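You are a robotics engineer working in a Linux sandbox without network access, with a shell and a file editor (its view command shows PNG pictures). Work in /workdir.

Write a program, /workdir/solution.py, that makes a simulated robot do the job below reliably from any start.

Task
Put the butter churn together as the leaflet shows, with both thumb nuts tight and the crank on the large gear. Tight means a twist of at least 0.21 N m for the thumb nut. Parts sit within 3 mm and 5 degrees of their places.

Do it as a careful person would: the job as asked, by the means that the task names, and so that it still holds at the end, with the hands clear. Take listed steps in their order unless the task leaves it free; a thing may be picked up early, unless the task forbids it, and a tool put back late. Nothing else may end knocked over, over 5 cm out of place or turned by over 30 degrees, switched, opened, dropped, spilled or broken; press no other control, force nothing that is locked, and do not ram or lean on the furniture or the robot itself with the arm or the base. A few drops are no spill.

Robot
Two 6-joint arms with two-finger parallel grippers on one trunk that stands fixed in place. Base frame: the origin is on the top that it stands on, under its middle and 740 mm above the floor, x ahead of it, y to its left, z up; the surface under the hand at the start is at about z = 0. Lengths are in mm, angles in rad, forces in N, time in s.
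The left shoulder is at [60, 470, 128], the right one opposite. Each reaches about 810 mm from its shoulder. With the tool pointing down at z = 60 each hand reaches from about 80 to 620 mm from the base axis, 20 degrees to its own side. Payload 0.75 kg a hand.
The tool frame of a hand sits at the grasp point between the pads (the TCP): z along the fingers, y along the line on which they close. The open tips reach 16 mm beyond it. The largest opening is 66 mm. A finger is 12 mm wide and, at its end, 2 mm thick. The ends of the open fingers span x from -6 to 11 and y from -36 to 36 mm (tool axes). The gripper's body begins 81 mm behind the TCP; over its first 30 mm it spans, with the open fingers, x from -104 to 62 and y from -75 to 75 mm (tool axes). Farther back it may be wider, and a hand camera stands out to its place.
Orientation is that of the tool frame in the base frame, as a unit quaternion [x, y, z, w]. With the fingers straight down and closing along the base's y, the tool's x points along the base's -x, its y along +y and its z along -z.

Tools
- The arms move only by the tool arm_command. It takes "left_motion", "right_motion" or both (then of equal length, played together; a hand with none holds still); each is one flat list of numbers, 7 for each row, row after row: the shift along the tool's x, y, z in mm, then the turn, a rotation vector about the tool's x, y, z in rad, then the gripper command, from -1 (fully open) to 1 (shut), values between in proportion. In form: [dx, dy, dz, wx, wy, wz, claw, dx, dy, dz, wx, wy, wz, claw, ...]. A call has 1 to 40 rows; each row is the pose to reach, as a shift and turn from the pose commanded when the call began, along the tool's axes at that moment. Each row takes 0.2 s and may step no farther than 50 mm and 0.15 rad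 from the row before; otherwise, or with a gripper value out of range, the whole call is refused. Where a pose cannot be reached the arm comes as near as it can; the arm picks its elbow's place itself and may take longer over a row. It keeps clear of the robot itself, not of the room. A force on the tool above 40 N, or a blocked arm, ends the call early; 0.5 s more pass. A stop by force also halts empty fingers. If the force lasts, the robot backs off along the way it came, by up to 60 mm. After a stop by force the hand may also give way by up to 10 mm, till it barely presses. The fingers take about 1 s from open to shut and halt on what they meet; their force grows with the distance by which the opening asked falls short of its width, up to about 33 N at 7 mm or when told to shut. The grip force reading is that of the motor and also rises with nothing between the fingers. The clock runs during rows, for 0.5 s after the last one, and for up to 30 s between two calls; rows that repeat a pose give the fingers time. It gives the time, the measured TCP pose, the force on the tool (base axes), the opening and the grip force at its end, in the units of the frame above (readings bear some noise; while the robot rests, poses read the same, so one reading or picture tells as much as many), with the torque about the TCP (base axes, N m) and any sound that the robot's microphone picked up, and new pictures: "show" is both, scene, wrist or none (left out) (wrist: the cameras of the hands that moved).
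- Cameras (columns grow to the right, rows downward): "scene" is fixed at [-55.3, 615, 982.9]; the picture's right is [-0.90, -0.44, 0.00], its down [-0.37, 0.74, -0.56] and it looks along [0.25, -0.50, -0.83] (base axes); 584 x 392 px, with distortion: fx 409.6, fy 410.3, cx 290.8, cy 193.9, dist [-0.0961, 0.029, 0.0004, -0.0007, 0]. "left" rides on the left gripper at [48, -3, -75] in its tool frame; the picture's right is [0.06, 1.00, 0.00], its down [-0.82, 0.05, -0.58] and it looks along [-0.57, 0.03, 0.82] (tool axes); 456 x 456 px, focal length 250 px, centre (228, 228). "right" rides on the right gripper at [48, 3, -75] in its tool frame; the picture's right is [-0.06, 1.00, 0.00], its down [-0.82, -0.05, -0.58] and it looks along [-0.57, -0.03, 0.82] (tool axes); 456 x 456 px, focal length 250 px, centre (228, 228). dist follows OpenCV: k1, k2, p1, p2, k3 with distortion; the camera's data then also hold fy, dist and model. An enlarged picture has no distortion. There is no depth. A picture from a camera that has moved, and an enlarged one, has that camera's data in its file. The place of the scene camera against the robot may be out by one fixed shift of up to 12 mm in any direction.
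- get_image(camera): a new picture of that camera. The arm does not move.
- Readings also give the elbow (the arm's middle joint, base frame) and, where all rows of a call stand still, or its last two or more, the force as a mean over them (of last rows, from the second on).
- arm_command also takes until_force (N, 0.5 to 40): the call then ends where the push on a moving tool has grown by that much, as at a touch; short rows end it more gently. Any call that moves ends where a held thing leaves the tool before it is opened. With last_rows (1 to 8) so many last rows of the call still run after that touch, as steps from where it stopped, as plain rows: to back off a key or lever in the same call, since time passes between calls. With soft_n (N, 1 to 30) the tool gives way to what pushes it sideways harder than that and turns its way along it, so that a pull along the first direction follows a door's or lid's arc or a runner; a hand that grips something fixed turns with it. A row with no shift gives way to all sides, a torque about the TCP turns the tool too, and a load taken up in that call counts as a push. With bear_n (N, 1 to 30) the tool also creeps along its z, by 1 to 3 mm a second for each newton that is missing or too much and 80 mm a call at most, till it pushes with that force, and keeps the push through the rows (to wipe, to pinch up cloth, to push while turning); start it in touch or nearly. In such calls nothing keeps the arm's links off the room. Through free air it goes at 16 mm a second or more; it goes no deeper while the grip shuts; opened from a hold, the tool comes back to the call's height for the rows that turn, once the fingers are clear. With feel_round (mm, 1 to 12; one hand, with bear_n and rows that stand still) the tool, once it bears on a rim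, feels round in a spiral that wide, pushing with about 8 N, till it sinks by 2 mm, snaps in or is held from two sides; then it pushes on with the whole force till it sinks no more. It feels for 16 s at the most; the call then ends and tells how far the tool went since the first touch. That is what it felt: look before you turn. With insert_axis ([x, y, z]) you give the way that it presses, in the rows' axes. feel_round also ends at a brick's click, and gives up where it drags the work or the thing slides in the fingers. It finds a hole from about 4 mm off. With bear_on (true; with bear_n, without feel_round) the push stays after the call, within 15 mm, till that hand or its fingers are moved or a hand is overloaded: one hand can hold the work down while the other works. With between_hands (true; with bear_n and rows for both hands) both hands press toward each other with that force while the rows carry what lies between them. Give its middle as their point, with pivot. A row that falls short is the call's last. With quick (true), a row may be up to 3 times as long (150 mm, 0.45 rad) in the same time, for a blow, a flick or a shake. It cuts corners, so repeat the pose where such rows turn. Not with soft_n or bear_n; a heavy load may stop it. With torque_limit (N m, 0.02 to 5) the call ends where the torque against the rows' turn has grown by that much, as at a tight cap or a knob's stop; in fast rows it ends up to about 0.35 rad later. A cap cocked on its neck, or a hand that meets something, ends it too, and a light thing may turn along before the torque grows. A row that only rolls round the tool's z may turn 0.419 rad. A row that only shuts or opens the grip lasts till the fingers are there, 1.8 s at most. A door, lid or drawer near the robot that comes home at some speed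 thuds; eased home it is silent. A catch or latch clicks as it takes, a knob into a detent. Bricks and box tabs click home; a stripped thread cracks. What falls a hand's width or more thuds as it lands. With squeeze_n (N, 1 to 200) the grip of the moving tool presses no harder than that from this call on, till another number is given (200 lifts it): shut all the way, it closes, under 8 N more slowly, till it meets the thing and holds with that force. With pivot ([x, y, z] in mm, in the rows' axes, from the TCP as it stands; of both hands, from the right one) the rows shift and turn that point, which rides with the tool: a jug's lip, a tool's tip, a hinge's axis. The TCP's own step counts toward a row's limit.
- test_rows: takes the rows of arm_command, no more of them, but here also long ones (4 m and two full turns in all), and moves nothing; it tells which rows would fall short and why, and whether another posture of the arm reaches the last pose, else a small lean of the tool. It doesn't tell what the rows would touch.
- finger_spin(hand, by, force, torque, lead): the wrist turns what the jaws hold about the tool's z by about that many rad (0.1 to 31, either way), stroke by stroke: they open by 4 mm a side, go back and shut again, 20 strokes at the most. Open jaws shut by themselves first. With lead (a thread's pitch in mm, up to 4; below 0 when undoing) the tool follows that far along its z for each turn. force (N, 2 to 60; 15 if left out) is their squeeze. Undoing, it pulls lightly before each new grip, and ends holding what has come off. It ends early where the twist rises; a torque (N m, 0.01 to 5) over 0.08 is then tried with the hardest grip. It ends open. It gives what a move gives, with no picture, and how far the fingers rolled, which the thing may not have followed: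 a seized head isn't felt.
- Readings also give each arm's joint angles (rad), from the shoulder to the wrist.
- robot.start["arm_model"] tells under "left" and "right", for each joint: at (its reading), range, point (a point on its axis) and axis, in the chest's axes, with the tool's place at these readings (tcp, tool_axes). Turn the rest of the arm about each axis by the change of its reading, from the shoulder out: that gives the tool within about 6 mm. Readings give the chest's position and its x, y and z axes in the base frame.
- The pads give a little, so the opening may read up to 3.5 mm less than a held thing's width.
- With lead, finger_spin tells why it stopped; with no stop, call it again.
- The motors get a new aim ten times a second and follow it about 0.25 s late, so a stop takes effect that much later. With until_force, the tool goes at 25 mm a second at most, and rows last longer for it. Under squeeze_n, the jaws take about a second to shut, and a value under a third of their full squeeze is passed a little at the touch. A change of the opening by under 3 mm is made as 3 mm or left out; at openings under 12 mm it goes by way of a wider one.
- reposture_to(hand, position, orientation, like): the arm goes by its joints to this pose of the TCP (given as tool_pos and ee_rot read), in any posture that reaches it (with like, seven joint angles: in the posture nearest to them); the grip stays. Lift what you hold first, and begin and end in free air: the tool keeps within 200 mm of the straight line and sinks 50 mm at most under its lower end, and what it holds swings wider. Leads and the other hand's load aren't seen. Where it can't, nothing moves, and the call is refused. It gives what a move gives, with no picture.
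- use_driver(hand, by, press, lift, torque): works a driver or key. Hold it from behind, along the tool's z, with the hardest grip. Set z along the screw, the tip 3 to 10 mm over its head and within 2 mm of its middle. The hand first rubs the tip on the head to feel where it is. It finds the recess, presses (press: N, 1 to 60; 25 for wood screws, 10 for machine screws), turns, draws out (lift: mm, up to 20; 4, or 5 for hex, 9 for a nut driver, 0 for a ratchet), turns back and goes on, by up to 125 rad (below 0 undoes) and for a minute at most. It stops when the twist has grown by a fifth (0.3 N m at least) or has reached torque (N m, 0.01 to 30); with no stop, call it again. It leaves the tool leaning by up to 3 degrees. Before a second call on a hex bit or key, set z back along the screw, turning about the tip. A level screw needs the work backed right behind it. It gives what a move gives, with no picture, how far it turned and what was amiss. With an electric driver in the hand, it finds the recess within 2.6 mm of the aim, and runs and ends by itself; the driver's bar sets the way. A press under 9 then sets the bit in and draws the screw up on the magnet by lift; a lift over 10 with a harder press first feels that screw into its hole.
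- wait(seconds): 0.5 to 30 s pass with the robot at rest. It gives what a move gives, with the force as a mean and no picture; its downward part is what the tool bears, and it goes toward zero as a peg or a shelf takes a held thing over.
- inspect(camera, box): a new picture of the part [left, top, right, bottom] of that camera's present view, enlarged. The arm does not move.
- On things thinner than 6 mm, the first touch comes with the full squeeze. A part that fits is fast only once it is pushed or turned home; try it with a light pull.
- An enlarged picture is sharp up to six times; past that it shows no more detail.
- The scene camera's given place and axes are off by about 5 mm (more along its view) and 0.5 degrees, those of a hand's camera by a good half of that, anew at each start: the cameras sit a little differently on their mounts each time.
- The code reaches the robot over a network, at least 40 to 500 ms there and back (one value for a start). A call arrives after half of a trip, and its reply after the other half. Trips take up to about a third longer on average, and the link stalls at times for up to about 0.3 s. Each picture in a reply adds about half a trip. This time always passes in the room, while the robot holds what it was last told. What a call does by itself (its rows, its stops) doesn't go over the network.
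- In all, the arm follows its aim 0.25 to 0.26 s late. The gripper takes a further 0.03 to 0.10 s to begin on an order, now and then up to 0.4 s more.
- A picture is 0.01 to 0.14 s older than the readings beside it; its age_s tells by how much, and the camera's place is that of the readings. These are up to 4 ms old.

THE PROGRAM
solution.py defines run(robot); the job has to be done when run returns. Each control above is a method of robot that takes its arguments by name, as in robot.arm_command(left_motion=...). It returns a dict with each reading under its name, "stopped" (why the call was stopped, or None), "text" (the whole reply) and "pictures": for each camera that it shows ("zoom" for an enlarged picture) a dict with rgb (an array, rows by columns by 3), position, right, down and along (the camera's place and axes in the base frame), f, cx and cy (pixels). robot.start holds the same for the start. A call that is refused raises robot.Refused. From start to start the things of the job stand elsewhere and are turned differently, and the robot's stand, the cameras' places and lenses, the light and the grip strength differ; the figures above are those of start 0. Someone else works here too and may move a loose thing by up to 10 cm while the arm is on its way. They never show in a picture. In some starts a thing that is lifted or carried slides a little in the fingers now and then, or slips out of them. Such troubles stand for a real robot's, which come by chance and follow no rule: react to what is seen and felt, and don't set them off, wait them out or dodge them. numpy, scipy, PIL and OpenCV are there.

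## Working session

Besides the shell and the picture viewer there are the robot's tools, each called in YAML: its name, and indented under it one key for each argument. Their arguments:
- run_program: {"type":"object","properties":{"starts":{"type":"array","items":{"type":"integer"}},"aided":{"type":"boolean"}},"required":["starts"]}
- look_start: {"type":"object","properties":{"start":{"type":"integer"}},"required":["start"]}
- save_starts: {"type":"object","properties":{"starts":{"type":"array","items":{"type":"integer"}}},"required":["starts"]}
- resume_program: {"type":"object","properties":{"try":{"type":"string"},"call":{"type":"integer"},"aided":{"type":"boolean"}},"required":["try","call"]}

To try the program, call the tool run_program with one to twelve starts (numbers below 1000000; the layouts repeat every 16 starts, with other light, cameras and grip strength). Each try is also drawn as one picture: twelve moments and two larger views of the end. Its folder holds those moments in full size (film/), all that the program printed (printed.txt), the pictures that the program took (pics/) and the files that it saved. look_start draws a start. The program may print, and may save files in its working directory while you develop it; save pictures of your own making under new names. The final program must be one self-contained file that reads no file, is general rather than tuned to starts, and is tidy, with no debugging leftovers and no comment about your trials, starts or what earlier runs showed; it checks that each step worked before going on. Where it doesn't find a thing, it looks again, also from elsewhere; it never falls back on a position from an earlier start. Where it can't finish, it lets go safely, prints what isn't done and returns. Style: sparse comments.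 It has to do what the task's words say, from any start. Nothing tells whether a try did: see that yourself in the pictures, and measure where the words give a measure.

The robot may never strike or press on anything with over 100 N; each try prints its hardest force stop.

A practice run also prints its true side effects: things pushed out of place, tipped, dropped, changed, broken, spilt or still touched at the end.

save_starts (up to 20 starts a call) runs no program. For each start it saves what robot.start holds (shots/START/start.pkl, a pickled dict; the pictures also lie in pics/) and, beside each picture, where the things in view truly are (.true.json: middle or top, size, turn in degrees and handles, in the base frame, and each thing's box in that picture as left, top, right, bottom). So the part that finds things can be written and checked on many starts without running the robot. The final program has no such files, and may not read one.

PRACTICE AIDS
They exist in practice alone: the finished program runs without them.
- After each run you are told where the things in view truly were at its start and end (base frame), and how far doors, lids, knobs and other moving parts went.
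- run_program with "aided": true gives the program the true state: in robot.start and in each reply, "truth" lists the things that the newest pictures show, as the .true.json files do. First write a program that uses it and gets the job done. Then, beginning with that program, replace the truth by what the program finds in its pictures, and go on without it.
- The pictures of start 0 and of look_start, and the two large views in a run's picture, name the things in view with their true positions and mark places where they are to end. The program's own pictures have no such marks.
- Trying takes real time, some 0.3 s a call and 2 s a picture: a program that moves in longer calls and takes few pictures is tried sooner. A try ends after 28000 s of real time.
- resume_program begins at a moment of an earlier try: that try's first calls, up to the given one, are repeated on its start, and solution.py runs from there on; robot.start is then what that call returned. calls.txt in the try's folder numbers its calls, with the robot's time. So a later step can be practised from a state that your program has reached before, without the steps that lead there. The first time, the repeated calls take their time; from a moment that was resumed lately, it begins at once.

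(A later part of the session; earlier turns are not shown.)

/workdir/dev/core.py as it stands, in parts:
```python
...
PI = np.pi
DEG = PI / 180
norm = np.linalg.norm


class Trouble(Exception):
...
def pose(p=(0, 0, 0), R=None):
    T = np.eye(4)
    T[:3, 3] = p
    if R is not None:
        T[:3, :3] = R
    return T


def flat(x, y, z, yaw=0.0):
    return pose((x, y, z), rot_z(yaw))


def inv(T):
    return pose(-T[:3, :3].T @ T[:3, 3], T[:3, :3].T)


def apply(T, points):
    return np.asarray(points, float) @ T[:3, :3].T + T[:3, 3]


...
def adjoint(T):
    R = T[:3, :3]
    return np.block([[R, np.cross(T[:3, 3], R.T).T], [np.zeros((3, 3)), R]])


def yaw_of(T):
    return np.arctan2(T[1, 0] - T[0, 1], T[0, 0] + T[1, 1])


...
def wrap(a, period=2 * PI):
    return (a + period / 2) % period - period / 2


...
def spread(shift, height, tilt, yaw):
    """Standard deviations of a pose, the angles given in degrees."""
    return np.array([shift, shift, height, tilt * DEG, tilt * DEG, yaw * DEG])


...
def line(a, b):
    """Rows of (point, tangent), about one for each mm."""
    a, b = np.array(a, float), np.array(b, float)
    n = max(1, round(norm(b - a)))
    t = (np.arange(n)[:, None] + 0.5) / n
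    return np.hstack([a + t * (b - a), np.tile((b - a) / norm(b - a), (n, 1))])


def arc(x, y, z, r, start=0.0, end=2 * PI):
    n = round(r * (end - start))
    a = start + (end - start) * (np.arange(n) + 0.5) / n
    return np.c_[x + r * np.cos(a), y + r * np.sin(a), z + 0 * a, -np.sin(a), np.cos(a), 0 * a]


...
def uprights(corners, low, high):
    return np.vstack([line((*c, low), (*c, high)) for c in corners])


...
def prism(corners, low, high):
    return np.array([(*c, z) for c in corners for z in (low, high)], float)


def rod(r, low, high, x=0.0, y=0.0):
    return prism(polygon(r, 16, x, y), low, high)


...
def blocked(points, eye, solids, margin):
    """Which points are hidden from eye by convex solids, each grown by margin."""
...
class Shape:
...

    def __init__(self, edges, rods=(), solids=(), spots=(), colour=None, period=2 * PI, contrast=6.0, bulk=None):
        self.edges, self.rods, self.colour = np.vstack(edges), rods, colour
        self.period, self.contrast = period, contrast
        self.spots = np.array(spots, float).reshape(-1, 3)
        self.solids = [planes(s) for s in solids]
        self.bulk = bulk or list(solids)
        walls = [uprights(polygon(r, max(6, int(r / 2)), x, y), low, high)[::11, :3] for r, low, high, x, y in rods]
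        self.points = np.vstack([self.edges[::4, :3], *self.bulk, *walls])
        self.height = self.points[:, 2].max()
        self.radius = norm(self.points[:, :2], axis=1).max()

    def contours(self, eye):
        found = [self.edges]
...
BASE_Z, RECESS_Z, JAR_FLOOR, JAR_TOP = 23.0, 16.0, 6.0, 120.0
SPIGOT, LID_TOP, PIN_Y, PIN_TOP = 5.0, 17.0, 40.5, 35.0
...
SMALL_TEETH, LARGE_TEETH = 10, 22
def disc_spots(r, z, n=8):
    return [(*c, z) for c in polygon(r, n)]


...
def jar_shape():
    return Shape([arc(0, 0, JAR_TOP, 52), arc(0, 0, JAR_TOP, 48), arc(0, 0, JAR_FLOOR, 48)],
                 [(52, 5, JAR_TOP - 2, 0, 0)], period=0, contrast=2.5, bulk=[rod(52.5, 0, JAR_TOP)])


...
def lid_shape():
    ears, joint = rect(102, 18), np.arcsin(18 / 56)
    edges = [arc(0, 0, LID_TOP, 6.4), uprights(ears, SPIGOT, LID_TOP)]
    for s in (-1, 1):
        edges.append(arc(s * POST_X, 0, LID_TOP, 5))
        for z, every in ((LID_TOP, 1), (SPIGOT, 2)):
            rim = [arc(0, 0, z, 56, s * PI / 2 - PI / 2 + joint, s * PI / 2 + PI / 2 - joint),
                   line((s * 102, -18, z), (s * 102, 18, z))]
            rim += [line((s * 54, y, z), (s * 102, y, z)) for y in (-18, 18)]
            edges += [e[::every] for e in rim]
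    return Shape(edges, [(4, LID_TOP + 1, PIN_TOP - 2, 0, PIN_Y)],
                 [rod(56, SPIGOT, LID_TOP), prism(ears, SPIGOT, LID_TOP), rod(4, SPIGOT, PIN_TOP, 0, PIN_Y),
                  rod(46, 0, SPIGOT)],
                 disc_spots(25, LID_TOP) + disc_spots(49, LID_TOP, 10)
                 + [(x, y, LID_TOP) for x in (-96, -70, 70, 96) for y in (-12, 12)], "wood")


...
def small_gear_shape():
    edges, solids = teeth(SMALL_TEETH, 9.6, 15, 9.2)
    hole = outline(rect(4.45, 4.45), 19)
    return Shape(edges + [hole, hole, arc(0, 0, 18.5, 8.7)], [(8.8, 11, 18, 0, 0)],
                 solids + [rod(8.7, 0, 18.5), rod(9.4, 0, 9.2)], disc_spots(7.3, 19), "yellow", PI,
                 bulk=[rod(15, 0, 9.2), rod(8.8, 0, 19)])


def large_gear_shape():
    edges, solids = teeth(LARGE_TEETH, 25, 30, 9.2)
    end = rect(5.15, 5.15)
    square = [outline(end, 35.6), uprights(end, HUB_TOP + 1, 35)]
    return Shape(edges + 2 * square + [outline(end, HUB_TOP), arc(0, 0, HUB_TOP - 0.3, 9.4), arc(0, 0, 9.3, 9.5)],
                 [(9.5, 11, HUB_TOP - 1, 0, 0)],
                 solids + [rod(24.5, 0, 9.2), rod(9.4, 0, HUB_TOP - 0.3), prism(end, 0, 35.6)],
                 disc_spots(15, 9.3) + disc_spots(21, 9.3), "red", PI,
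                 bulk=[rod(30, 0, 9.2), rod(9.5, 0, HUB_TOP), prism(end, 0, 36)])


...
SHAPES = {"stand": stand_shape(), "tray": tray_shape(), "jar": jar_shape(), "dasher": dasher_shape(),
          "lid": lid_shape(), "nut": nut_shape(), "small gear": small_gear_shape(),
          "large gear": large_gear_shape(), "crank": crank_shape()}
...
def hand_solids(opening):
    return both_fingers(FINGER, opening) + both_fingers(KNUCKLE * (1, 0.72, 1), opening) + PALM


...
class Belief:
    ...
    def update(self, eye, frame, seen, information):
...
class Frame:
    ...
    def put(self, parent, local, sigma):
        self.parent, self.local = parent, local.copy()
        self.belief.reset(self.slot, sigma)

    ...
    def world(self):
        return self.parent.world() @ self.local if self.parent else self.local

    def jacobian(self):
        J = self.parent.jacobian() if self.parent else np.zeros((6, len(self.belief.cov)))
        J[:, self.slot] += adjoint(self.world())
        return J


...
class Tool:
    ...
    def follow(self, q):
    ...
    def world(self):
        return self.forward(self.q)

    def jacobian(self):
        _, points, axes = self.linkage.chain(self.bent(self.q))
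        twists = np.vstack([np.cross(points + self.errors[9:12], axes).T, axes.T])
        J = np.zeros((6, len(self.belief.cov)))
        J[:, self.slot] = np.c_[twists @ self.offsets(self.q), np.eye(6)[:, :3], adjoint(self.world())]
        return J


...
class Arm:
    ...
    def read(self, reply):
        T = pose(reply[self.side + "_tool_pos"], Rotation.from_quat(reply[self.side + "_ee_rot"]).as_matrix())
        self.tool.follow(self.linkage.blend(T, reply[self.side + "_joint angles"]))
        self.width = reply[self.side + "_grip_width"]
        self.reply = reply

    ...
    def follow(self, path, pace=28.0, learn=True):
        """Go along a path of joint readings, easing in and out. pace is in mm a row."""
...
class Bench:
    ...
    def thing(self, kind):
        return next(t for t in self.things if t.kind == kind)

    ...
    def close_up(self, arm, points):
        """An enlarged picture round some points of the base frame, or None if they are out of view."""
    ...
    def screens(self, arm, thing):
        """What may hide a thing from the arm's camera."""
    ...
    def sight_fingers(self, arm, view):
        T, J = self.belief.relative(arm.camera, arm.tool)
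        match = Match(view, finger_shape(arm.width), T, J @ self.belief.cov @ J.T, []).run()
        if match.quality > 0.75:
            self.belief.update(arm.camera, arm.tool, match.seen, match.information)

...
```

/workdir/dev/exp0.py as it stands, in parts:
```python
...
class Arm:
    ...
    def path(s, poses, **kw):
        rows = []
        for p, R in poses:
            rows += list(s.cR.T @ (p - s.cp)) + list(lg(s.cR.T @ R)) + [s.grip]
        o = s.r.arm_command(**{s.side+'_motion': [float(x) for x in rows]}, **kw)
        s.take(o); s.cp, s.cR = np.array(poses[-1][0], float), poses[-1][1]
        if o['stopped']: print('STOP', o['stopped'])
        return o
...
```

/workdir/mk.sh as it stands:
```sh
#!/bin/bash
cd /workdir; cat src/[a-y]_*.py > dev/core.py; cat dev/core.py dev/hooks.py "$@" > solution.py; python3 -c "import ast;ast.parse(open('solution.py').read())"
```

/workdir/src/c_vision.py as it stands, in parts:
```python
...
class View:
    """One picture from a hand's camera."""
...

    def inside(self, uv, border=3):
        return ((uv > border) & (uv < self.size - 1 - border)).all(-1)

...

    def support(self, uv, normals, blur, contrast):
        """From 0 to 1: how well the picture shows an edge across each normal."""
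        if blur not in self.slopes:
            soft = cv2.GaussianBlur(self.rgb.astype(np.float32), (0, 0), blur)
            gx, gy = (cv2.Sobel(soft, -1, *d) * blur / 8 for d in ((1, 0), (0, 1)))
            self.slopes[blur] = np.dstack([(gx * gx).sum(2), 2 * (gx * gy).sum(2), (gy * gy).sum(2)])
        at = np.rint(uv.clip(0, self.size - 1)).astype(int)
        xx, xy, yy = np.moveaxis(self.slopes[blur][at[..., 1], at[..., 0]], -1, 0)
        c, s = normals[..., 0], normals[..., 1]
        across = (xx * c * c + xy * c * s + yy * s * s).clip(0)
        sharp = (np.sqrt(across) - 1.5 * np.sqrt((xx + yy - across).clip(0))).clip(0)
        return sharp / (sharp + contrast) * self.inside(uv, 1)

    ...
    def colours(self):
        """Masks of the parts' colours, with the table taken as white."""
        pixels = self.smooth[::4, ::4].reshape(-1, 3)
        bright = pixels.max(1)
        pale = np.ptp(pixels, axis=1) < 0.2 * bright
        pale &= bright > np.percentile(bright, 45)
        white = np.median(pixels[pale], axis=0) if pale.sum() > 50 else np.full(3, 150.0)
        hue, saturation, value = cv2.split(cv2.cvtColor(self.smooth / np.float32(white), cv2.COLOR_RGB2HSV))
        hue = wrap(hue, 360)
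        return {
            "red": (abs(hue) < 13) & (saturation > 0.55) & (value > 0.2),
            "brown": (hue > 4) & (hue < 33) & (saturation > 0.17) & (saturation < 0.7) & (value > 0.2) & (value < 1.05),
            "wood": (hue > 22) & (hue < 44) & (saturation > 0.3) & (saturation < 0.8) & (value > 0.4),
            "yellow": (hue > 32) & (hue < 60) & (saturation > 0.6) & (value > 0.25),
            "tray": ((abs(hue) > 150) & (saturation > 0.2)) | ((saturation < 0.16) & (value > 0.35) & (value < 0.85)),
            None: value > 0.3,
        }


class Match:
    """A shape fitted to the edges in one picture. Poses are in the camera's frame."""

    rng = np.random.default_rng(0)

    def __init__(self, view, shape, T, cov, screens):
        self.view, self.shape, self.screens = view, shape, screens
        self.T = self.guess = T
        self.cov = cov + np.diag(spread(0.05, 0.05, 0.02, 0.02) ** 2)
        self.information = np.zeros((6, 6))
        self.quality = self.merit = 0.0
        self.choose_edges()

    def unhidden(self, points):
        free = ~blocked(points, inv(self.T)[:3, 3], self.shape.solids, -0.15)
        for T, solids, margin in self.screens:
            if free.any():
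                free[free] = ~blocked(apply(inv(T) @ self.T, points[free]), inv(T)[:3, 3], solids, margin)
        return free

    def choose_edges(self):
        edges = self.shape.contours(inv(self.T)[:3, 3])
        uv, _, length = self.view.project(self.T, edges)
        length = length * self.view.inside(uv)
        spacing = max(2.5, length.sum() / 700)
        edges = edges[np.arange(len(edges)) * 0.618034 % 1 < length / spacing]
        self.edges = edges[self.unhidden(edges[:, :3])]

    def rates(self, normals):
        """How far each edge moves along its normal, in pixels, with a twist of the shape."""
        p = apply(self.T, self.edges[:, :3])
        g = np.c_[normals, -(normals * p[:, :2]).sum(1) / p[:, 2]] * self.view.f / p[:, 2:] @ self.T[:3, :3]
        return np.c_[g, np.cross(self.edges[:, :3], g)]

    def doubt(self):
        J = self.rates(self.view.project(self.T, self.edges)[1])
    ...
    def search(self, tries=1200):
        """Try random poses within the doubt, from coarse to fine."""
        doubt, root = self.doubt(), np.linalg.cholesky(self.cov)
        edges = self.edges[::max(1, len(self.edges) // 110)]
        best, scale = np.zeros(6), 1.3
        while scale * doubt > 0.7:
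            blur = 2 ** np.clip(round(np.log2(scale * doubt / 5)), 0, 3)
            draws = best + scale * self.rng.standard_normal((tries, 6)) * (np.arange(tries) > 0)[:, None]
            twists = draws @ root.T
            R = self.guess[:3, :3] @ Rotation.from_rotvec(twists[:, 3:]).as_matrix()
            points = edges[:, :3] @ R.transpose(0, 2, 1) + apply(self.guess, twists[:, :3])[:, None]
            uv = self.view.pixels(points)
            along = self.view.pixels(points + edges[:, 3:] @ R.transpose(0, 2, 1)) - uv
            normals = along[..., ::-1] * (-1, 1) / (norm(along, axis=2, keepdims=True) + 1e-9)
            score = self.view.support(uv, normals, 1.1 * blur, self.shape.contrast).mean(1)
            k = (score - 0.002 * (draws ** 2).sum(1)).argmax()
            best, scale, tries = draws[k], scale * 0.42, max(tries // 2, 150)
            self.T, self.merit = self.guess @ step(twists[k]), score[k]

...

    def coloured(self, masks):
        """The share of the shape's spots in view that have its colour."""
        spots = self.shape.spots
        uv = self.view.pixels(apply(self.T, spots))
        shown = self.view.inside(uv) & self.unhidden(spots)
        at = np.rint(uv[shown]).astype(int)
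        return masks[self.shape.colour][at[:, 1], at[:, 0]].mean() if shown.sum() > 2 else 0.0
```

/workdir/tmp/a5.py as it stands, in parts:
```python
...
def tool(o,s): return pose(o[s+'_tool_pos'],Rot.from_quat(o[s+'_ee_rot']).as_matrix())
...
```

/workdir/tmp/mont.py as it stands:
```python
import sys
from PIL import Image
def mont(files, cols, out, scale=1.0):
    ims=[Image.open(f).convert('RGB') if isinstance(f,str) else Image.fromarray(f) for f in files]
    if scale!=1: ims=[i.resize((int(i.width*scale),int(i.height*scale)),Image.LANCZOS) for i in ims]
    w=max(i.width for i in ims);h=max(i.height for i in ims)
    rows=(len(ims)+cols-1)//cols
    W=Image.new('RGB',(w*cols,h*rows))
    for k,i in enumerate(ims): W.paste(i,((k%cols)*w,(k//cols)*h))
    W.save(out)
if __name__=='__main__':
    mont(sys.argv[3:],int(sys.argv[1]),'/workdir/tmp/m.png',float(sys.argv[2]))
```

View /workdir/tmp/m.png

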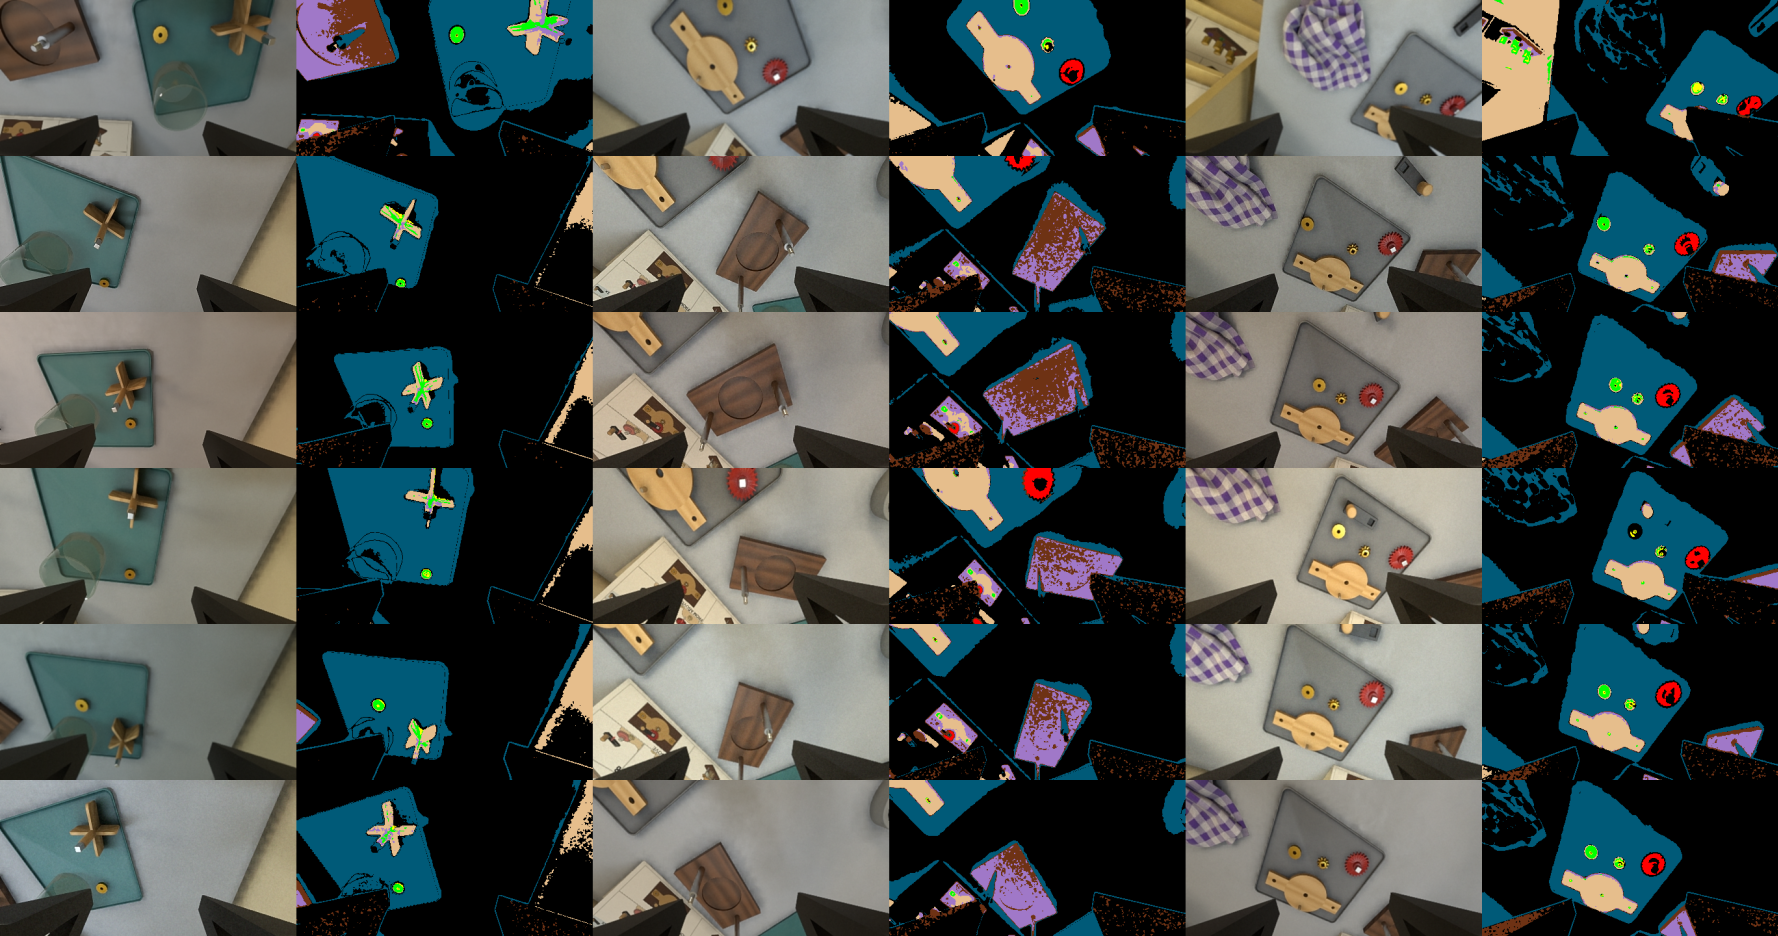

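```bash
cd /workdir && python3 - <<'EOF'
p='src/c_vision.py'; s=open(p).read()
s=s.replace('''"red": (abs(hue) < 13) & (saturation > 0.55) & (value > 0.2),''','''"red": (abs(hue) < 12) & (saturation > 0.4) & (value > 0.25),''')
s=s.replace('''"yellow": (hue > 32) & (hue < 60) & (saturation > 0.6) & (value > 0.25),''','''"yellow": (hue > 32) & (hue < 68) & (saturation > np.where(hue > 44, 0.3, 0.6)) & (value > 0.25),''')
s=s.replace('''    def inside(self, uv, border=3):''','''    def rays(self, uv):
        return np.c_[(uv - self.centre) / self.f, np.ones(len(uv))]

    def at(self, image, uv):
        index = np.rint(uv.clip(0, self.size - 1)).astype(int)
        return image[index[..., 1], index[..., 0]]

    def inside(self, uv, border=3):''')
s=s.replace('''    def support(self, uv, normals, blur, contrast):
        """From 0 to 1: how well the picture shows an edge across each normal."""
''','''    def project_all(self, R, p, edges):
        """Pixels and edge normals for many poses at once."""
        points = edges[:, :3] @ R.transpose(0, 2, 1) + p[:, None]
        uv = self.pixels(points)
        along = self.pixels(points + edges[:, 3:] @ R.transpose(0, 2, 1)) - uv
        return uv, along[..., ::-1] * (-1, 1) / (norm(along, axis=2, keepdims=True) + 1e-9)

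    def support(self, uv, normals, blur, contrast):
        """From 0 to 1: how well the picture shows an edge across each normal."""
''')
s=s.replace('''        at = np.rint(uv.clip(0, self.size - 1)).astype(int)
        xx, xy, yy = np.moveaxis(self.slopes[blur][at[..., 1], at[..., 0]], -1, 0)
''','''        xx, xy, yy = np.moveaxis(self.at(self.slopes[blur], uv), -1, 0)
''')
s=s.replace('''            points = edges[:, :3] @ R.transpose(0, 2, 1) + apply(self.guess, twists[:, :3])[:, None]
            uv = self.view.pixels(points)
            along = self.view.pixels(points + edges[:, 3:] @ R.transpose(0, 2, 1)) - uv
            normals = along[..., ::-1] * (-1, 1) / (norm(along, axis=2, keepdims=True) + 1e-9)
''','''            uv, normals = self.view.project_all(R, apply(self.guess, twists[:, :3]), edges)
''')
s=s.replace('''        self.edges = edges[self.unhidden(edges[:, :3])]
''','''        self.edges = edges[self.unhidden(edges[:, :3])]

    def shown(self):
        """The share of the shape's near side that the picture shows."""
        eye = inv(self.T)[:3, 3]
        points = self.shape.contours(eye)[::5, :3]
        points = points[~blocked(points, eye, self.shape.solids, -0.15)]
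        return (self.view.inside(self.view.pixels(apply(self.T, points))) & self.unhidden(points)).mean()
''')
a=s.index('    def coloured(self, masks):')
s=s[:a]+'''    def coloured(self, view, masks):
        """The share of the shape's spots in view that have its colour."""
        spots = self.shape.spots
        uv = view.pixels(apply(self.T, spots))
        shown = view.inside(uv) & self.unhidden(spots)
        return view.at(masks[self.shape.colour], uv[shown]).mean() if shown.any() else 0.0
'''
s=s.replace('''    rng = np.random.default_rng(0)

    def __init__(self, view, shape''','''    def __init__(self, view, shape''').replace('self.rng.','RNG.')
open(p,'w').write(s)
p='src/a_geometry.py'; s=open(p).read()
s=s.replace('norm = np.linalg.norm\n','norm = np.linalg.norm\nRNG = np.random.default_rng(0)\n')
s=s.replace('''    def __init__(self, edges, rods=(), solids=(), spots=(), colour=None, period=2 * PI, contrast=6.0, bulk=None):
        self.edges, self.rods, self.colour = np.vstack(edges), rods, colour
        self.period, self.contrast = period, contrast
''','''    def __init__(self, edges, rods=(), solids=(), spots=(), colour=None, period=2 * PI, contrast=6.0, bulk=None,
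                 lookalikes=1):
        self.edges, self.rods, self.colour = np.vstack(edges), rods, colour
        self.period, self.contrast = period, contrast
        self.twins = np.arange(lookalikes) * period / lookalikes
''')
s=s.replace('''for y in (-12, 12)], "wood")''','''for y in (-12, 12)], "wood", lookalikes=2)''')
s=s.replace('''bulk=[rod(15, 0, 9.2), rod(8.8, 0, 19)])''','''bulk=[rod(15, 0, 9.2), rod(8.8, 0, 19)], lookalikes=SMALL_TEETH // 2)''')
s=s.replace('''prism(end, 0, 36)])''','''prism(end, 0, 36)], lookalikes=LARGE_TEETH // 2)''')
s=s.replace('''[(52, 5, JAR_TOP - 2, 0, 0)], period=0,''','''[(52, 5, JAR_TOP - 2, 0, 0)], spots=disc_spots(40, JAR_TOP), period=0,''')
s=s.replace('''    edges = [arc(0, 0, LID_TOP, 6.4), uprights(ears, SPIGOT, LID_TOP)]''','''    edges = [arc(0, 0, LID_TOP, 6.4), uprights(ears, SPIGOT, LID_TOP)]''')
open(p,'w').write(s)
EOF
cat > src/g_search.py <<'EOF'


# ---------------------------------------------------------------- finding things

class Sweep:
    """Guesses (x, y, yaw) at where a picture shows a shape that stands on the table."""

    def __init__(self, view, eye, shape, masks, clear):
        self.view, self.eye, self.shape, self.clear = view, eye, shape, clear
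        self.mask = masks[shape.colour] & clear
        edges = shape.edges[abs(shape.edges[:, 5]) < 0.5]
        edges = edges[~blocked(edges[:, :3], np.array([0, 0, 1e4]), shape.solids, -0.15)]
        self.edges = edges[np.linspace(0, len(edges) - 1, 70).astype(int)]

    def seeds(self, count):
        """Guesses that put a spot of the shape on a pixel of its colour."""
        pixels = np.argwhere(self.mask)[:, ::-1]
        if len(pixels) < 8:
            return np.zeros((0, 3))
        count = min(count, 40 * len(pixels))
        rays = self.view.rays(pixels[RNG.integers(len(pixels), size=count)]) @ self.eye[:3, :3].T
        x, y, z = self.shape.spots[RNG.integers(len(self.shape.spots), size=count)].T
        points = self.eye[:2, 3] + rays[:, :2] * ((z + 2 - self.eye[2, 3]) / rays[:, 2].clip(None, -0.01))[:, None]
        yaw = RNG.uniform(0, self.shape.period, count)
        return np.c_[points - np.c_[x * np.cos(yaw) - y * np.sin(yaw), x * np.sin(yaw) + y * np.cos(yaw)], yaw]

    def scores(self, guesses, blur):
        view, back = self.view, inv(self.eye)
        R = back[:3, :3] @ Rotation.from_rotvec(guesses * (0, 0, 1)).as_matrix()
        p = apply(back, guesses * (1, 1, 0) + (0, 0, 2))
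        uv, normals = view.project_all(R, p, self.edges)
        score = (view.support(uv, normals, blur, self.shape.contrast) * view.at(self.clear, uv)).mean(1)
        uv = view.pixels(self.shape.spots @ R.transpose(0, 2, 1) + p[:, None])
        shown = view.inside(uv) & view.at(self.clear, uv)
        return score * (0.2 + (view.at(self.mask, uv) & shown).sum(1) / (shown.sum(1) + 1))

    def distinct(self, guesses, blur, count):
        guesses, kept = guesses[np.argsort(-self.scores(guesses, blur))], []
        while len(guesses) and len(kept) < count:
            kept.append(guesses[0])
            apart = norm(guesses[:, :2] - guesses[0, :2], axis=1) / self.shape.radius
            if self.shape.radius > 35 and self.shape.period:
                apart += abs(wrap(guesses[:, 2] - guesses[0, 2], self.shape.period))
            guesses = guesses[apart > 0.4]
        return np.array(kept)

    def run(self, allowed):
        guesses = self.seeds(40000 if self.shape.colour is None else 12000)
        guesses = guesses[allowed(guesses[:, :2])]
        if not len(guesses):
            return []
        blur = 4.4 if self.shape.radius > 100 else 2.2 if self.shape.radius > 25 else 1.1
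        for count in (10, 6):
            guesses = self.distinct(guesses, blur, count)
            scale = blur * self.eye[2, 3] / self.view.f * np.array([1, 1, 1.5 / self.shape.radius])
            guesses = (guesses[:, None] + scale * RNG.standard_normal((200, 3))).reshape(-1, 3)
            blur = max(blur / 2, 2.2 if self.shape.radius > 100 else 1.1)
        return [flat(x, y, 2, yaw) for x, y, yaw in self.distinct(guesses, blur, 3)]


class Search(Bench):
    REGION = np.array([(0, -620), (570, 780)])
    STATIONS = [(330, 170), (330, 470), (170, 330), (450, 330), (330, -130), (330, -370), (170, -260), (450, -260),
                (200, 30), (450, 30), (200, 600), (420, 620), (200, -480), (420, -500)]

    def unscreened(self, arm, view):
        """A mask of the pixels that the fingers leave free."""
        mask = np.ones(view.rgb.shape[:2], np.uint8)
        for solid in hand_solids(arm.width)[:4]:
            corners = view.pixels(apply(inv(arm.camera.local), solid)).clip(-3000, 3000)
            cv2.fillConvexPoly(mask, cv2.convexHull(corners.astype(np.int32)), 0)
        return cv2.erode(mask, np.ones((5, 5), np.uint8)) > 0

    def vacant(self, thing, places):
        """At which places a thing could stand, among the things that are known."""
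        free = ((places > self.REGION[0]) & (places < self.REGION[1])).all(1)
        for other in self.things:
            if other.known and other is not thing and (other.kind == "tray") == (thing.kind == "tray"):
                if other.world()[2, 3] < 12:
                    free &= norm(places - other.world()[:2, 3], axis=1) > 0.9 * (other.shape.girth + thing.shape.girth)
        return free

    def trial(self, arm, view, thing, T, slack, tries=500):
        """A match that starts from pose T in the camera's frame, pinned to its line of sight."""
        J = adjoint(inv(arm.camera.world() @ T)) @ arm.camera.jacobian()
        cov = J @ self.belief.cov @ J.T + np.diag(spread(40, 2.5, 0.5, 30) ** 2)
        sight = T[:3, :3].T @ T[:3, 3] / norm(T[:3, 3])
        pinned = np.diag(np.r_[np.zeros(5), (thing.shape.radius / slack / 1.5) ** 2])
        pinned[:3, :3] = (np.eye(3) - np.outer(sight, sight)) / slack ** 2
        middle = adjoint(pose((0, 0, -thing.shape.edges[:, 2].mean())))
        cov = np.linalg.inv(np.linalg.inv(cov) + middle.T @ pinned @ middle)
        return Match(view, thing.shape, T, cov, self.screens(arm, thing)).run(tries)

    def best_twin(self, arm, view, thing, T):
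        """The best match among the turns at which a thing looks much the same."""
        trials = [self.trial(arm, view, thing, T @ flat(0, 0, 0, yaw), 0.6, 200) for yaw in thing.shape.twins]
        return max(trials, key=lambda match: match.quality + match.merit)

    def candidates(self, arm, view, thing):
        masks, eye = view.colours(), arm.camera.world()
        near = lambda places: self.vacant(thing, places) & (norm(places - eye[:2, 3], axis=1) < 150 + eye[2, 3])
        for T in Sweep(view, eye, thing.shape, masks, self.unscreened(arm, view)).run(near):
            match = self.trial(arm, view, thing, inv(eye) @ T, 2.5)
            if len(match.edges) >= 12 and match.shown() > 0.6 and match.coloured(view, masks) > 0.5:
                yield match

    def spot(self, arm, view, thing):
        """Look for a thing anywhere in a picture, and make sure of it in an enlarged one."""
        for match in self.candidates(arm, view, thing):
            if match.quality < (0.55 if thing.shape.radius > 35 else 0.3):
                continue
            zoom = self.close_up(arm, apply(arm.camera.world() @ match.T, thing.shape.points))
            match = self.trial(arm, zoom, thing, match.T, 2.0, 2000)
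            match = self.best_twin(arm, zoom, thing, match.T)
            if match.quality > 0.7:
                self.settle_on_table(thing, arm.camera.world() @ match.T)
                self.belief.update(arm.camera, thing, match.seen, match.information)
                return True
        return False

    def settle_on_table(self, thing, T):
        level = thing.kind in ("stand", "tray")
        thing.put(None, flat(*T[:2, 3], 0 if level else 2.5, yaw_of(T)),
                  spread(100, 0.1, 0.03, 20) if level else spread(100, 2, 0.5, 20))
        thing.known = True
EOF
python3 - <<'EOF'
p='/workdir/src/a_geometry.py'; s=open(p).read()
s=s.replace('''        self.radius = norm(self.points[:, :2], axis=1).max()
''','''        self.radius = norm(self.points[:, :2], axis=1).max()
        self.girth = abs(self.points[:, 1]).max()
''')
open(p,'w').write(s)
EOF
./mk.sh; cat > tmp/det.py <<'EOF'
import sys, pickle, glob, time
sys.path.insert(0,'dev')
from core import *
NAMES={'churn stand':'stand','churn jar':'jar','churn dasher':'dasher','churn lid':'lid','small gear':'small gear','large gear':'large gear','churn crank':'crank','thumb nut':'nut','grey prep tray':'tray','teal prep tray':'tray'}
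class R: pass
ims=[]
for s in map(int,sys.argv[1:]):
    st,out=pickle.load(open(f'runs/020_start{s}/survey.pkl','rb'))
    r=R(); r.start=st; B=Search(r)
    for arm in B.arms: B.sight_fingers(arm, View(st['pictures'][arm.side]))
    for k,o in enumerate(out):
        arm=B.arms[o['side']=='right']; arm.tool.follow(o['q']); v=View(o['pic']); line=[]; t0=time.time()
        ov=cv2.resize(v.rgb,None,fx=2,fy=2)
        for kind in SHAPES:
            th=B.thing(kind)
            for m in B.candidates(arm,v,th):
                W=arm.camera.world()@m.T
                tr=[t for t in o['truth'] if NAMES.get(t['name'])==kind]
                d=min([(norm(W[:2,3]-t['centre'][:2]),t['yaw']) for t in tr],default=(999,0))
                if m.quality>(.55 if th.shape.radius>35 else .3):
                    line.append('%s q%.2f m%.2f d%d y%d'%(kind[:6],m.quality,m.merit,d[0],wrap(yaw_of(W)/DEG-d[1],th.shape.period/DEG or 1)))
                    for u in v.pixels(apply(m.T,m.edges[:,:3])): cv2.circle(ov,(int(u[0]*2),int(u[1]*2)),1,(0,255,0) if m.quality>.7 else (255,0,255),-1)
        print(s,k,'%.1fs'%(time.time()-t0),' | '.join(line)); ims.append(ov[:560])
cv2.imwrite('tmp/m.png',cv2.resize(np.vstack([np.hstack(ims[i:i+5]) for i in range(0,len(ims),5)])[...,::-1],None,fx=.42,fy=.42,interpolation=cv2.INTER_AREA))
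EOF
python3 tmp/det.py 1 3 7 8
```

```text
1 0 2.4s tray q0.94 m0.73 d15 y0 | jar q0.79 m0.57 d12 y0 | dasher q0.80 m0.53 d13 y0 | dasher q0.89 m0.58 d15 y0 | nut q0.96 m0.86 d12 y0 | nut q0.96 m0.85 d12 y8 | nut q0.94 m0.86 d13 y-5
1 1 2.1s tray q1.00 m0.77 d999 y0 | lid q0.86 m0.64 d13 y-179 | lid q0.86 m0.65 d14 y0 | lid q0.57 m0.35 d12 y-20 | crank q0.64 m0.34 d448 y-74
1 2 2.5s tray q0.97 m0.80 d16 y1 | lid q0.84 m0.77 d17 y-178 | lid q0.82 m0.78 d17 y1 | nut q0.91 m0.78 d13 y6 | nut q0.56 m0.47 d84 y6 | nut q0.62 m0.38 d86 y5 | small  q0.79 m0.40 d16 y0 | small  q0.76 m0.37 d16 y72 | large  q0.45 m0.26 d18 y69 | large  q0.78 m0.26 d18 y-79 | crank q0.62 m0.32 d417 y108
1 3 2.8s tray q0.93 m0.70 d24 y2 | nut q0.97 m0.80 d24 y-6 | nut q0.86 m0.77 d24 y-10 | nut q0.97 m0.82 d23 y-9 | small  q0.33 m0.24 d73 y0 | small  q0.36 m0.18 d60 y9 | small  q0.33 m0.20 d80 y9 | large  q0.72 m0.22 d30 y-79 | large  q0.49 m0.18 d36 y-83 | large  q0.33 m0.18 d43 y60 | crank q0.57 m0.41 d443 y-73
1 4 2.1s tray q0.98 m0.75 d31 y2 | tray q0.55 m0.42 d21 y2 | lid q0.84 m0.68 d30 y-177 | lid q0.62 m0.41 d30 y88 | nut q0.97 m0.68 d26 y2 | nut q0.73 m0.52 d95 y0 | nut q0.93 m0.69 d27 y-11 | small  q0.33 m0.28 d83 y65 | small  q0.37 m0.22 d89 y-36 | small  q0.50 m0.18 d34 y83 | large  q0.62 m0.16 d32 y-79 | large  q0.44 m0.16 d43 y69 | crank q0.57 m0.47 d275 y-155 | crank q0.59 m0.41 d283 y27 | crank q0.61 m0.40 d271 y26
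3 0 2.3s tray q0.98 m0.79 d20 y0 | tray q0.70 m0.56 d39 y1 | tray q0.56 m0.42 d88 y0 | jar q0.85 m0.56 d18 y0 | dasher q0.95 m0.66 d14 y1 | dasher q0.75 m0.60 d6 y0 | dasher q0.70 m0.58 d19 y2 | nut q0.97 m0.77 d16 y11 | nut q0.97 m0.77 d16 y11 | nut q0.97 m0.79 d16 y-8 | small  q0.39 m0.23 d730 y12 | small  q0.39 m0.21 d737 y-46 | small  q0.33 m0.23 d732 y81
3 1 2.0s stand q0.95 m0.65 d16 y1 | jar q0.94 m0.62 d11 y0 | crank q0.59 m0.38 d291 y49
3 2 2.0s stand q0.96 m0.67 d15 y-2 | jar q0.56 m0.40 d105 y0 | jar q0.59 m0.34 d280 y0 | dasher q0.59 m0.36 d317 y-9 | small  q0.52 m0.22 d284 y20 | crank q0.71 m0.56 d541 y113 | crank q0.59 m0.28 d396 y129
3 3 2.4s tray q0.87 m0.77 d14 y-2 | tray q0.69 m0.54 d62 y-2 | jar q0.55 m0.42 d419 y0 | lid q0.98 m0.79 d12 y-2 | lid q0.96 m0.77 d12 y177 | lid q0.63 m0.43 d12 y161 | nut q0.97 m0.85 d11 y-2 | nut q0.97 m0.85 d11 y-4 | nut q0.97 m0.84 d11 y0 | small  q0.88 m0.44 d19 y-1 | small  q0.46 m0.23 d47 y-7 | small  q0.45 m0.24 d46 y-72 | large  q0.86 m0.38 d18 y-84 | large  q0.52 m0.18 d15 y73 | large  q0.56 m0.21 d32 y70 | crank q0.91 m0.67 d18 y-3 | crank q0.62 m0.42 d414 y153
3 4 2.2s stand q0.93 m0.63 d19 y-2 | tray q0.98 m0.76 d4 y-2 | jar q0.56 m0.39 d166 y0 | lid q0.99 m0.78 d5 y-2 | lid q0.95 m0.77 d5 y177 | lid q0.65 m0.49 d5 y-161 | nut q1.00 m0.82 d8 y-2 | nut q1.00 m0.82 d8 y3 | nut q1.00 m0.82 d8 y0 | small  q0.42 m0.21 d50 y26 | small  q0.36 m0.24 d48 y5 | large  q0.90 m0.31 d12 y-18 | large  q0.55 m0.18 d1 y63 | large  q0.89 m0.29 d9 y-18 | crank q0.68 m0.44 d273 y47 | crank q0.60 m0.43 d298 y-132 | crank q0.60 m0.40 d301 y-132
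7 0 2.0s tray q0.92 m0.67 d15 y0 | jar q0.97 m0.65 d14 y0 | dasher q0.95 m0.69 d13 y0 | dasher q0.95 m0.70 d13 y0 | dasher q0.76 m0.58 d18 y5 | nut q0.95 m0.83 d13 y-1 | nut q0.98 m0.82 d13 y2 | nut q0.98 m0.83 d13 y-4 | small  q0.40 m0.20 d709 y70 | small  q0.33 m0.19 d704 y-26 | small  q0.37 m0.21 d702 y-73 | crank q0.57 m0.40 d395 y101
7 1 1.8s stand q0.94 m0.68 d13 y0 | jar q0.59 m0.30 d528 y0 | crank q0.57 m0.32 d296 y-166 | crank q0.61 m0.28 d357 y15
7 2 2.0s stand q0.66 m0.57 d10 y-2 | stand q0.95 m0.69 d3 y-2 | large  q0.79 m0.32 d9 y80 | crank q0.74 m0.57 d483 y-4
7 3 2.3s tray q0.80 m0.78 d5 y-1 | tray q0.58 m0.51 d85 y-1 | tray q0.56 m0.39 d62 y-1 | lid q0.91 m0.76 d5 y179 | lid q0.91 m0.77 d5 y0 | lid q0.56 m0.43 d3 y-158 | nut q0.87 m0.85 d7 y-8 | nut q0.66 m0.46 d75 y-1 | nut q0.89 m0.84 d7 y-5 | small  q0.84 m0.42 d7 y-73 | small  q0.33 m0.21 d80 y-88 | small  q0.52 m0.21 d90 y-27 | large  q0.55 m0.23 d18 y-7 | large  q0.84 m0.28 d3 y-83 | large  q0.48 m0.21 d17 y-7 | crank q0.56 m0.30 d260 y-168
7 4 2.3s stand q0.84 m0.59 d7 y-1 | stand q0.60 m0.44 d36 y7 | tray q0.96 m0.76 d16 y-1 | tray q0.68 m0.50 d71 y-1 | lid q0.91 m0.75 d11 y179 | lid q0.96 m0.75 d11 y0 | lid q0.65 m0.49 d10 y-159 | nut q0.92 m0.77 d10 y0 | nut q0.76 m0.45 d73 y0 | nut q0.95 m0.78 d11 y13 | small  q0.39 m0.24 d88 y-78 | small  q0.86 m0.30 d6 y-3 | small  q0.32 m0.22 d90 y-84 | large  q0.82 m0.24 d8 y-17 | large  q0.55 m0.20 d5 y1 | crank q0.60 m0.46 d262 y99
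8 0 2.4s tray q0.93 m0.77 d5 y0 | dasher q0.94 m0.71 d11 y0 | dasher q0.69 m0.57 d8 y4 | dasher q0.94 m0.72 d11 y0 | nut q1.00 m0.83 d10 y1 | nut q1.00 m0.83 d10 y0 | nut q1.00 m0.79 d10 y-2 | small  q0.43 m0.22 d645 y49 | small  q0.40 m0.23 d664 y69
8 1 2.0s stand q0.91 m0.62 d6 y1 | jar q0.89 m0.60 d9 y0 | nut q0.96 m0.90 d9 y0 | nut q0.96 m0.90 d9 y4 | nut q0.96 m0.90 d9 y6 | small  q0.35 m0.21 d671 y4 | small  q0.43 m0.18 d673 y2 | small  q0.39 m0.20 d677 y7
8 2 2.0s stand q0.92 m0.66 d22 y1 | jar q0.72 m0.50 d31 y0 | dasher q0.59 m0.41 d576 y0 | nut q1.00 m0.66 d19 y12 | nut q0.96 m0.55 d29 y-5 | nut q1.00 m0.55 d12 y-3 | small  q0.56 m0.19 d630 y69 | small  q0.51 m0.21 d623 y25 | small  q0.46 m0.18 d627 y-69
8 3 2.8s tray q0.97 m0.77 d21 y1 | tray q0.55 m0.52 d67 y2 | lid q0.95 m0.76 d21 y1 | lid q0.96 m0.76 d21 y-178 | lid q0.59 m0.43 d21 y-20 | nut q0.90 m0.74 d23 y10 | nut q0.61 m0.37 d28 y9 | nut q0.93 m0.73 d24 y6 | small  q0.45 m0.29 d73 y-28 | small  q0.33 m0.18 d79 y-60 | large  q0.90 m0.29 d23 y-79 | large  q0.39 m0.12 d33 y68 | crank q0.96 m0.61 d24 y1
8 4 2.4s tray q0.87 m0.70 d30 y2 | lid q0.96 m0.76 d26 y-178 | lid q0.76 m0.61 d27 y-167 | nut q0.73 m0.39 d39 y2 | nut q0.71 m0.36 d43 y-8 | nut q0.72 m0.35 d39 y5 | small  q0.95 m0.54 d29 y1 | small  q0.94 m0.53 d28 y1 | small  q0.38 m0.24 d31 y67 | large  q0.88 m0.27 d25 y66 | large  q0.45 m0.15 d18 y33 | large  q0.51 m0.17 d34 y59 | crank q0.55 m0.41 d370 y24 | crank q0.56 m0.38 d366 y-152 | crank q0.56 m0.39 d380 y-151
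```

View /workdir/tmp/m.png

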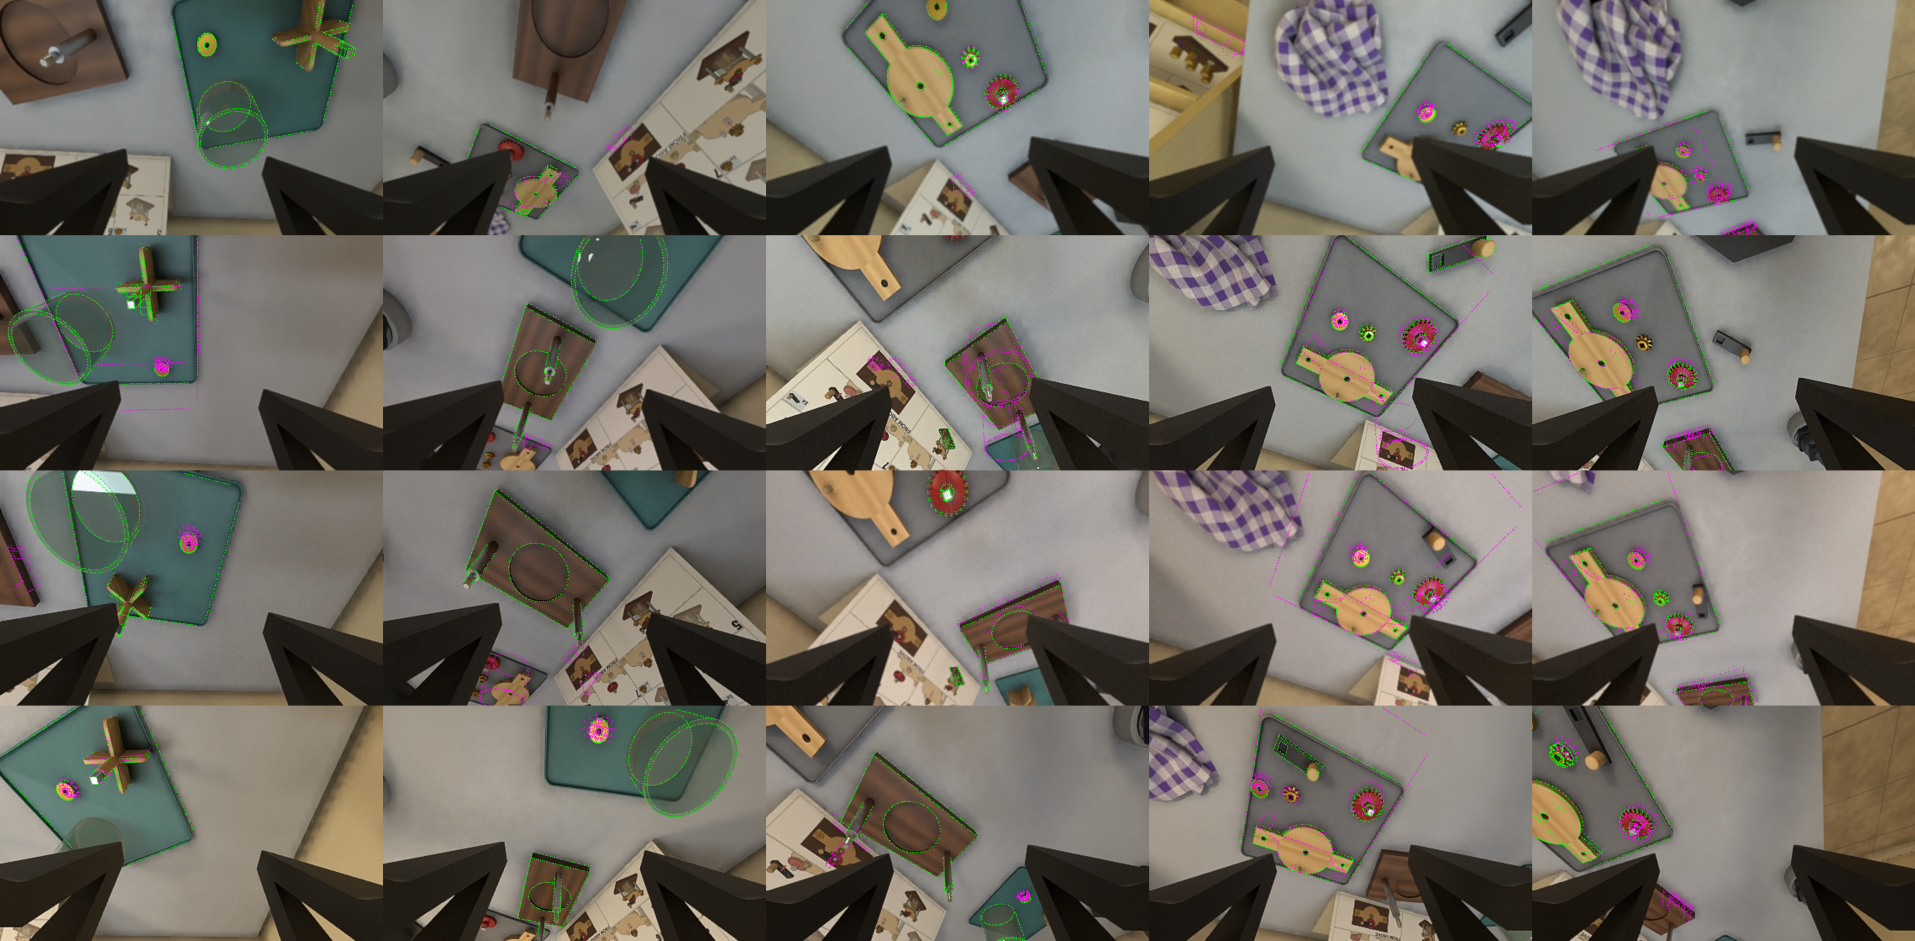

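```bash
cd /workdir && ls runs/015_start0/pics/*.png | tr '\n' ' '; python3 tmp/mont.py 4 1 $(ls runs/015_start0/pics/*.png | sed -n '1p;2p;14p;15p')
```

```text
runs/015_start0/pics/146_zoom.png runs/015_start0/pics/153_right.png runs/015_start0/pics/154_zoom.png runs/015_start0/pics/157_zoom.png runs/015_start0/pics/165_zoom.png runs/015_start0/pics/170_right.png runs/015_start0/pics/174_right.png runs/015_start0/pics/180_right.png runs/015_start0/pics/187_right.png runs/015_start0/pics/189_right.png runs/015_start0/pics/192_right.png runs/015_start0/pics/194_right.png runs/015_start0/pics/196_right.png runs/015_start0/pics/200_right.png runs/015_start0/pics/204_right.png runs/015_start0/pics/205_zoom.png 
```

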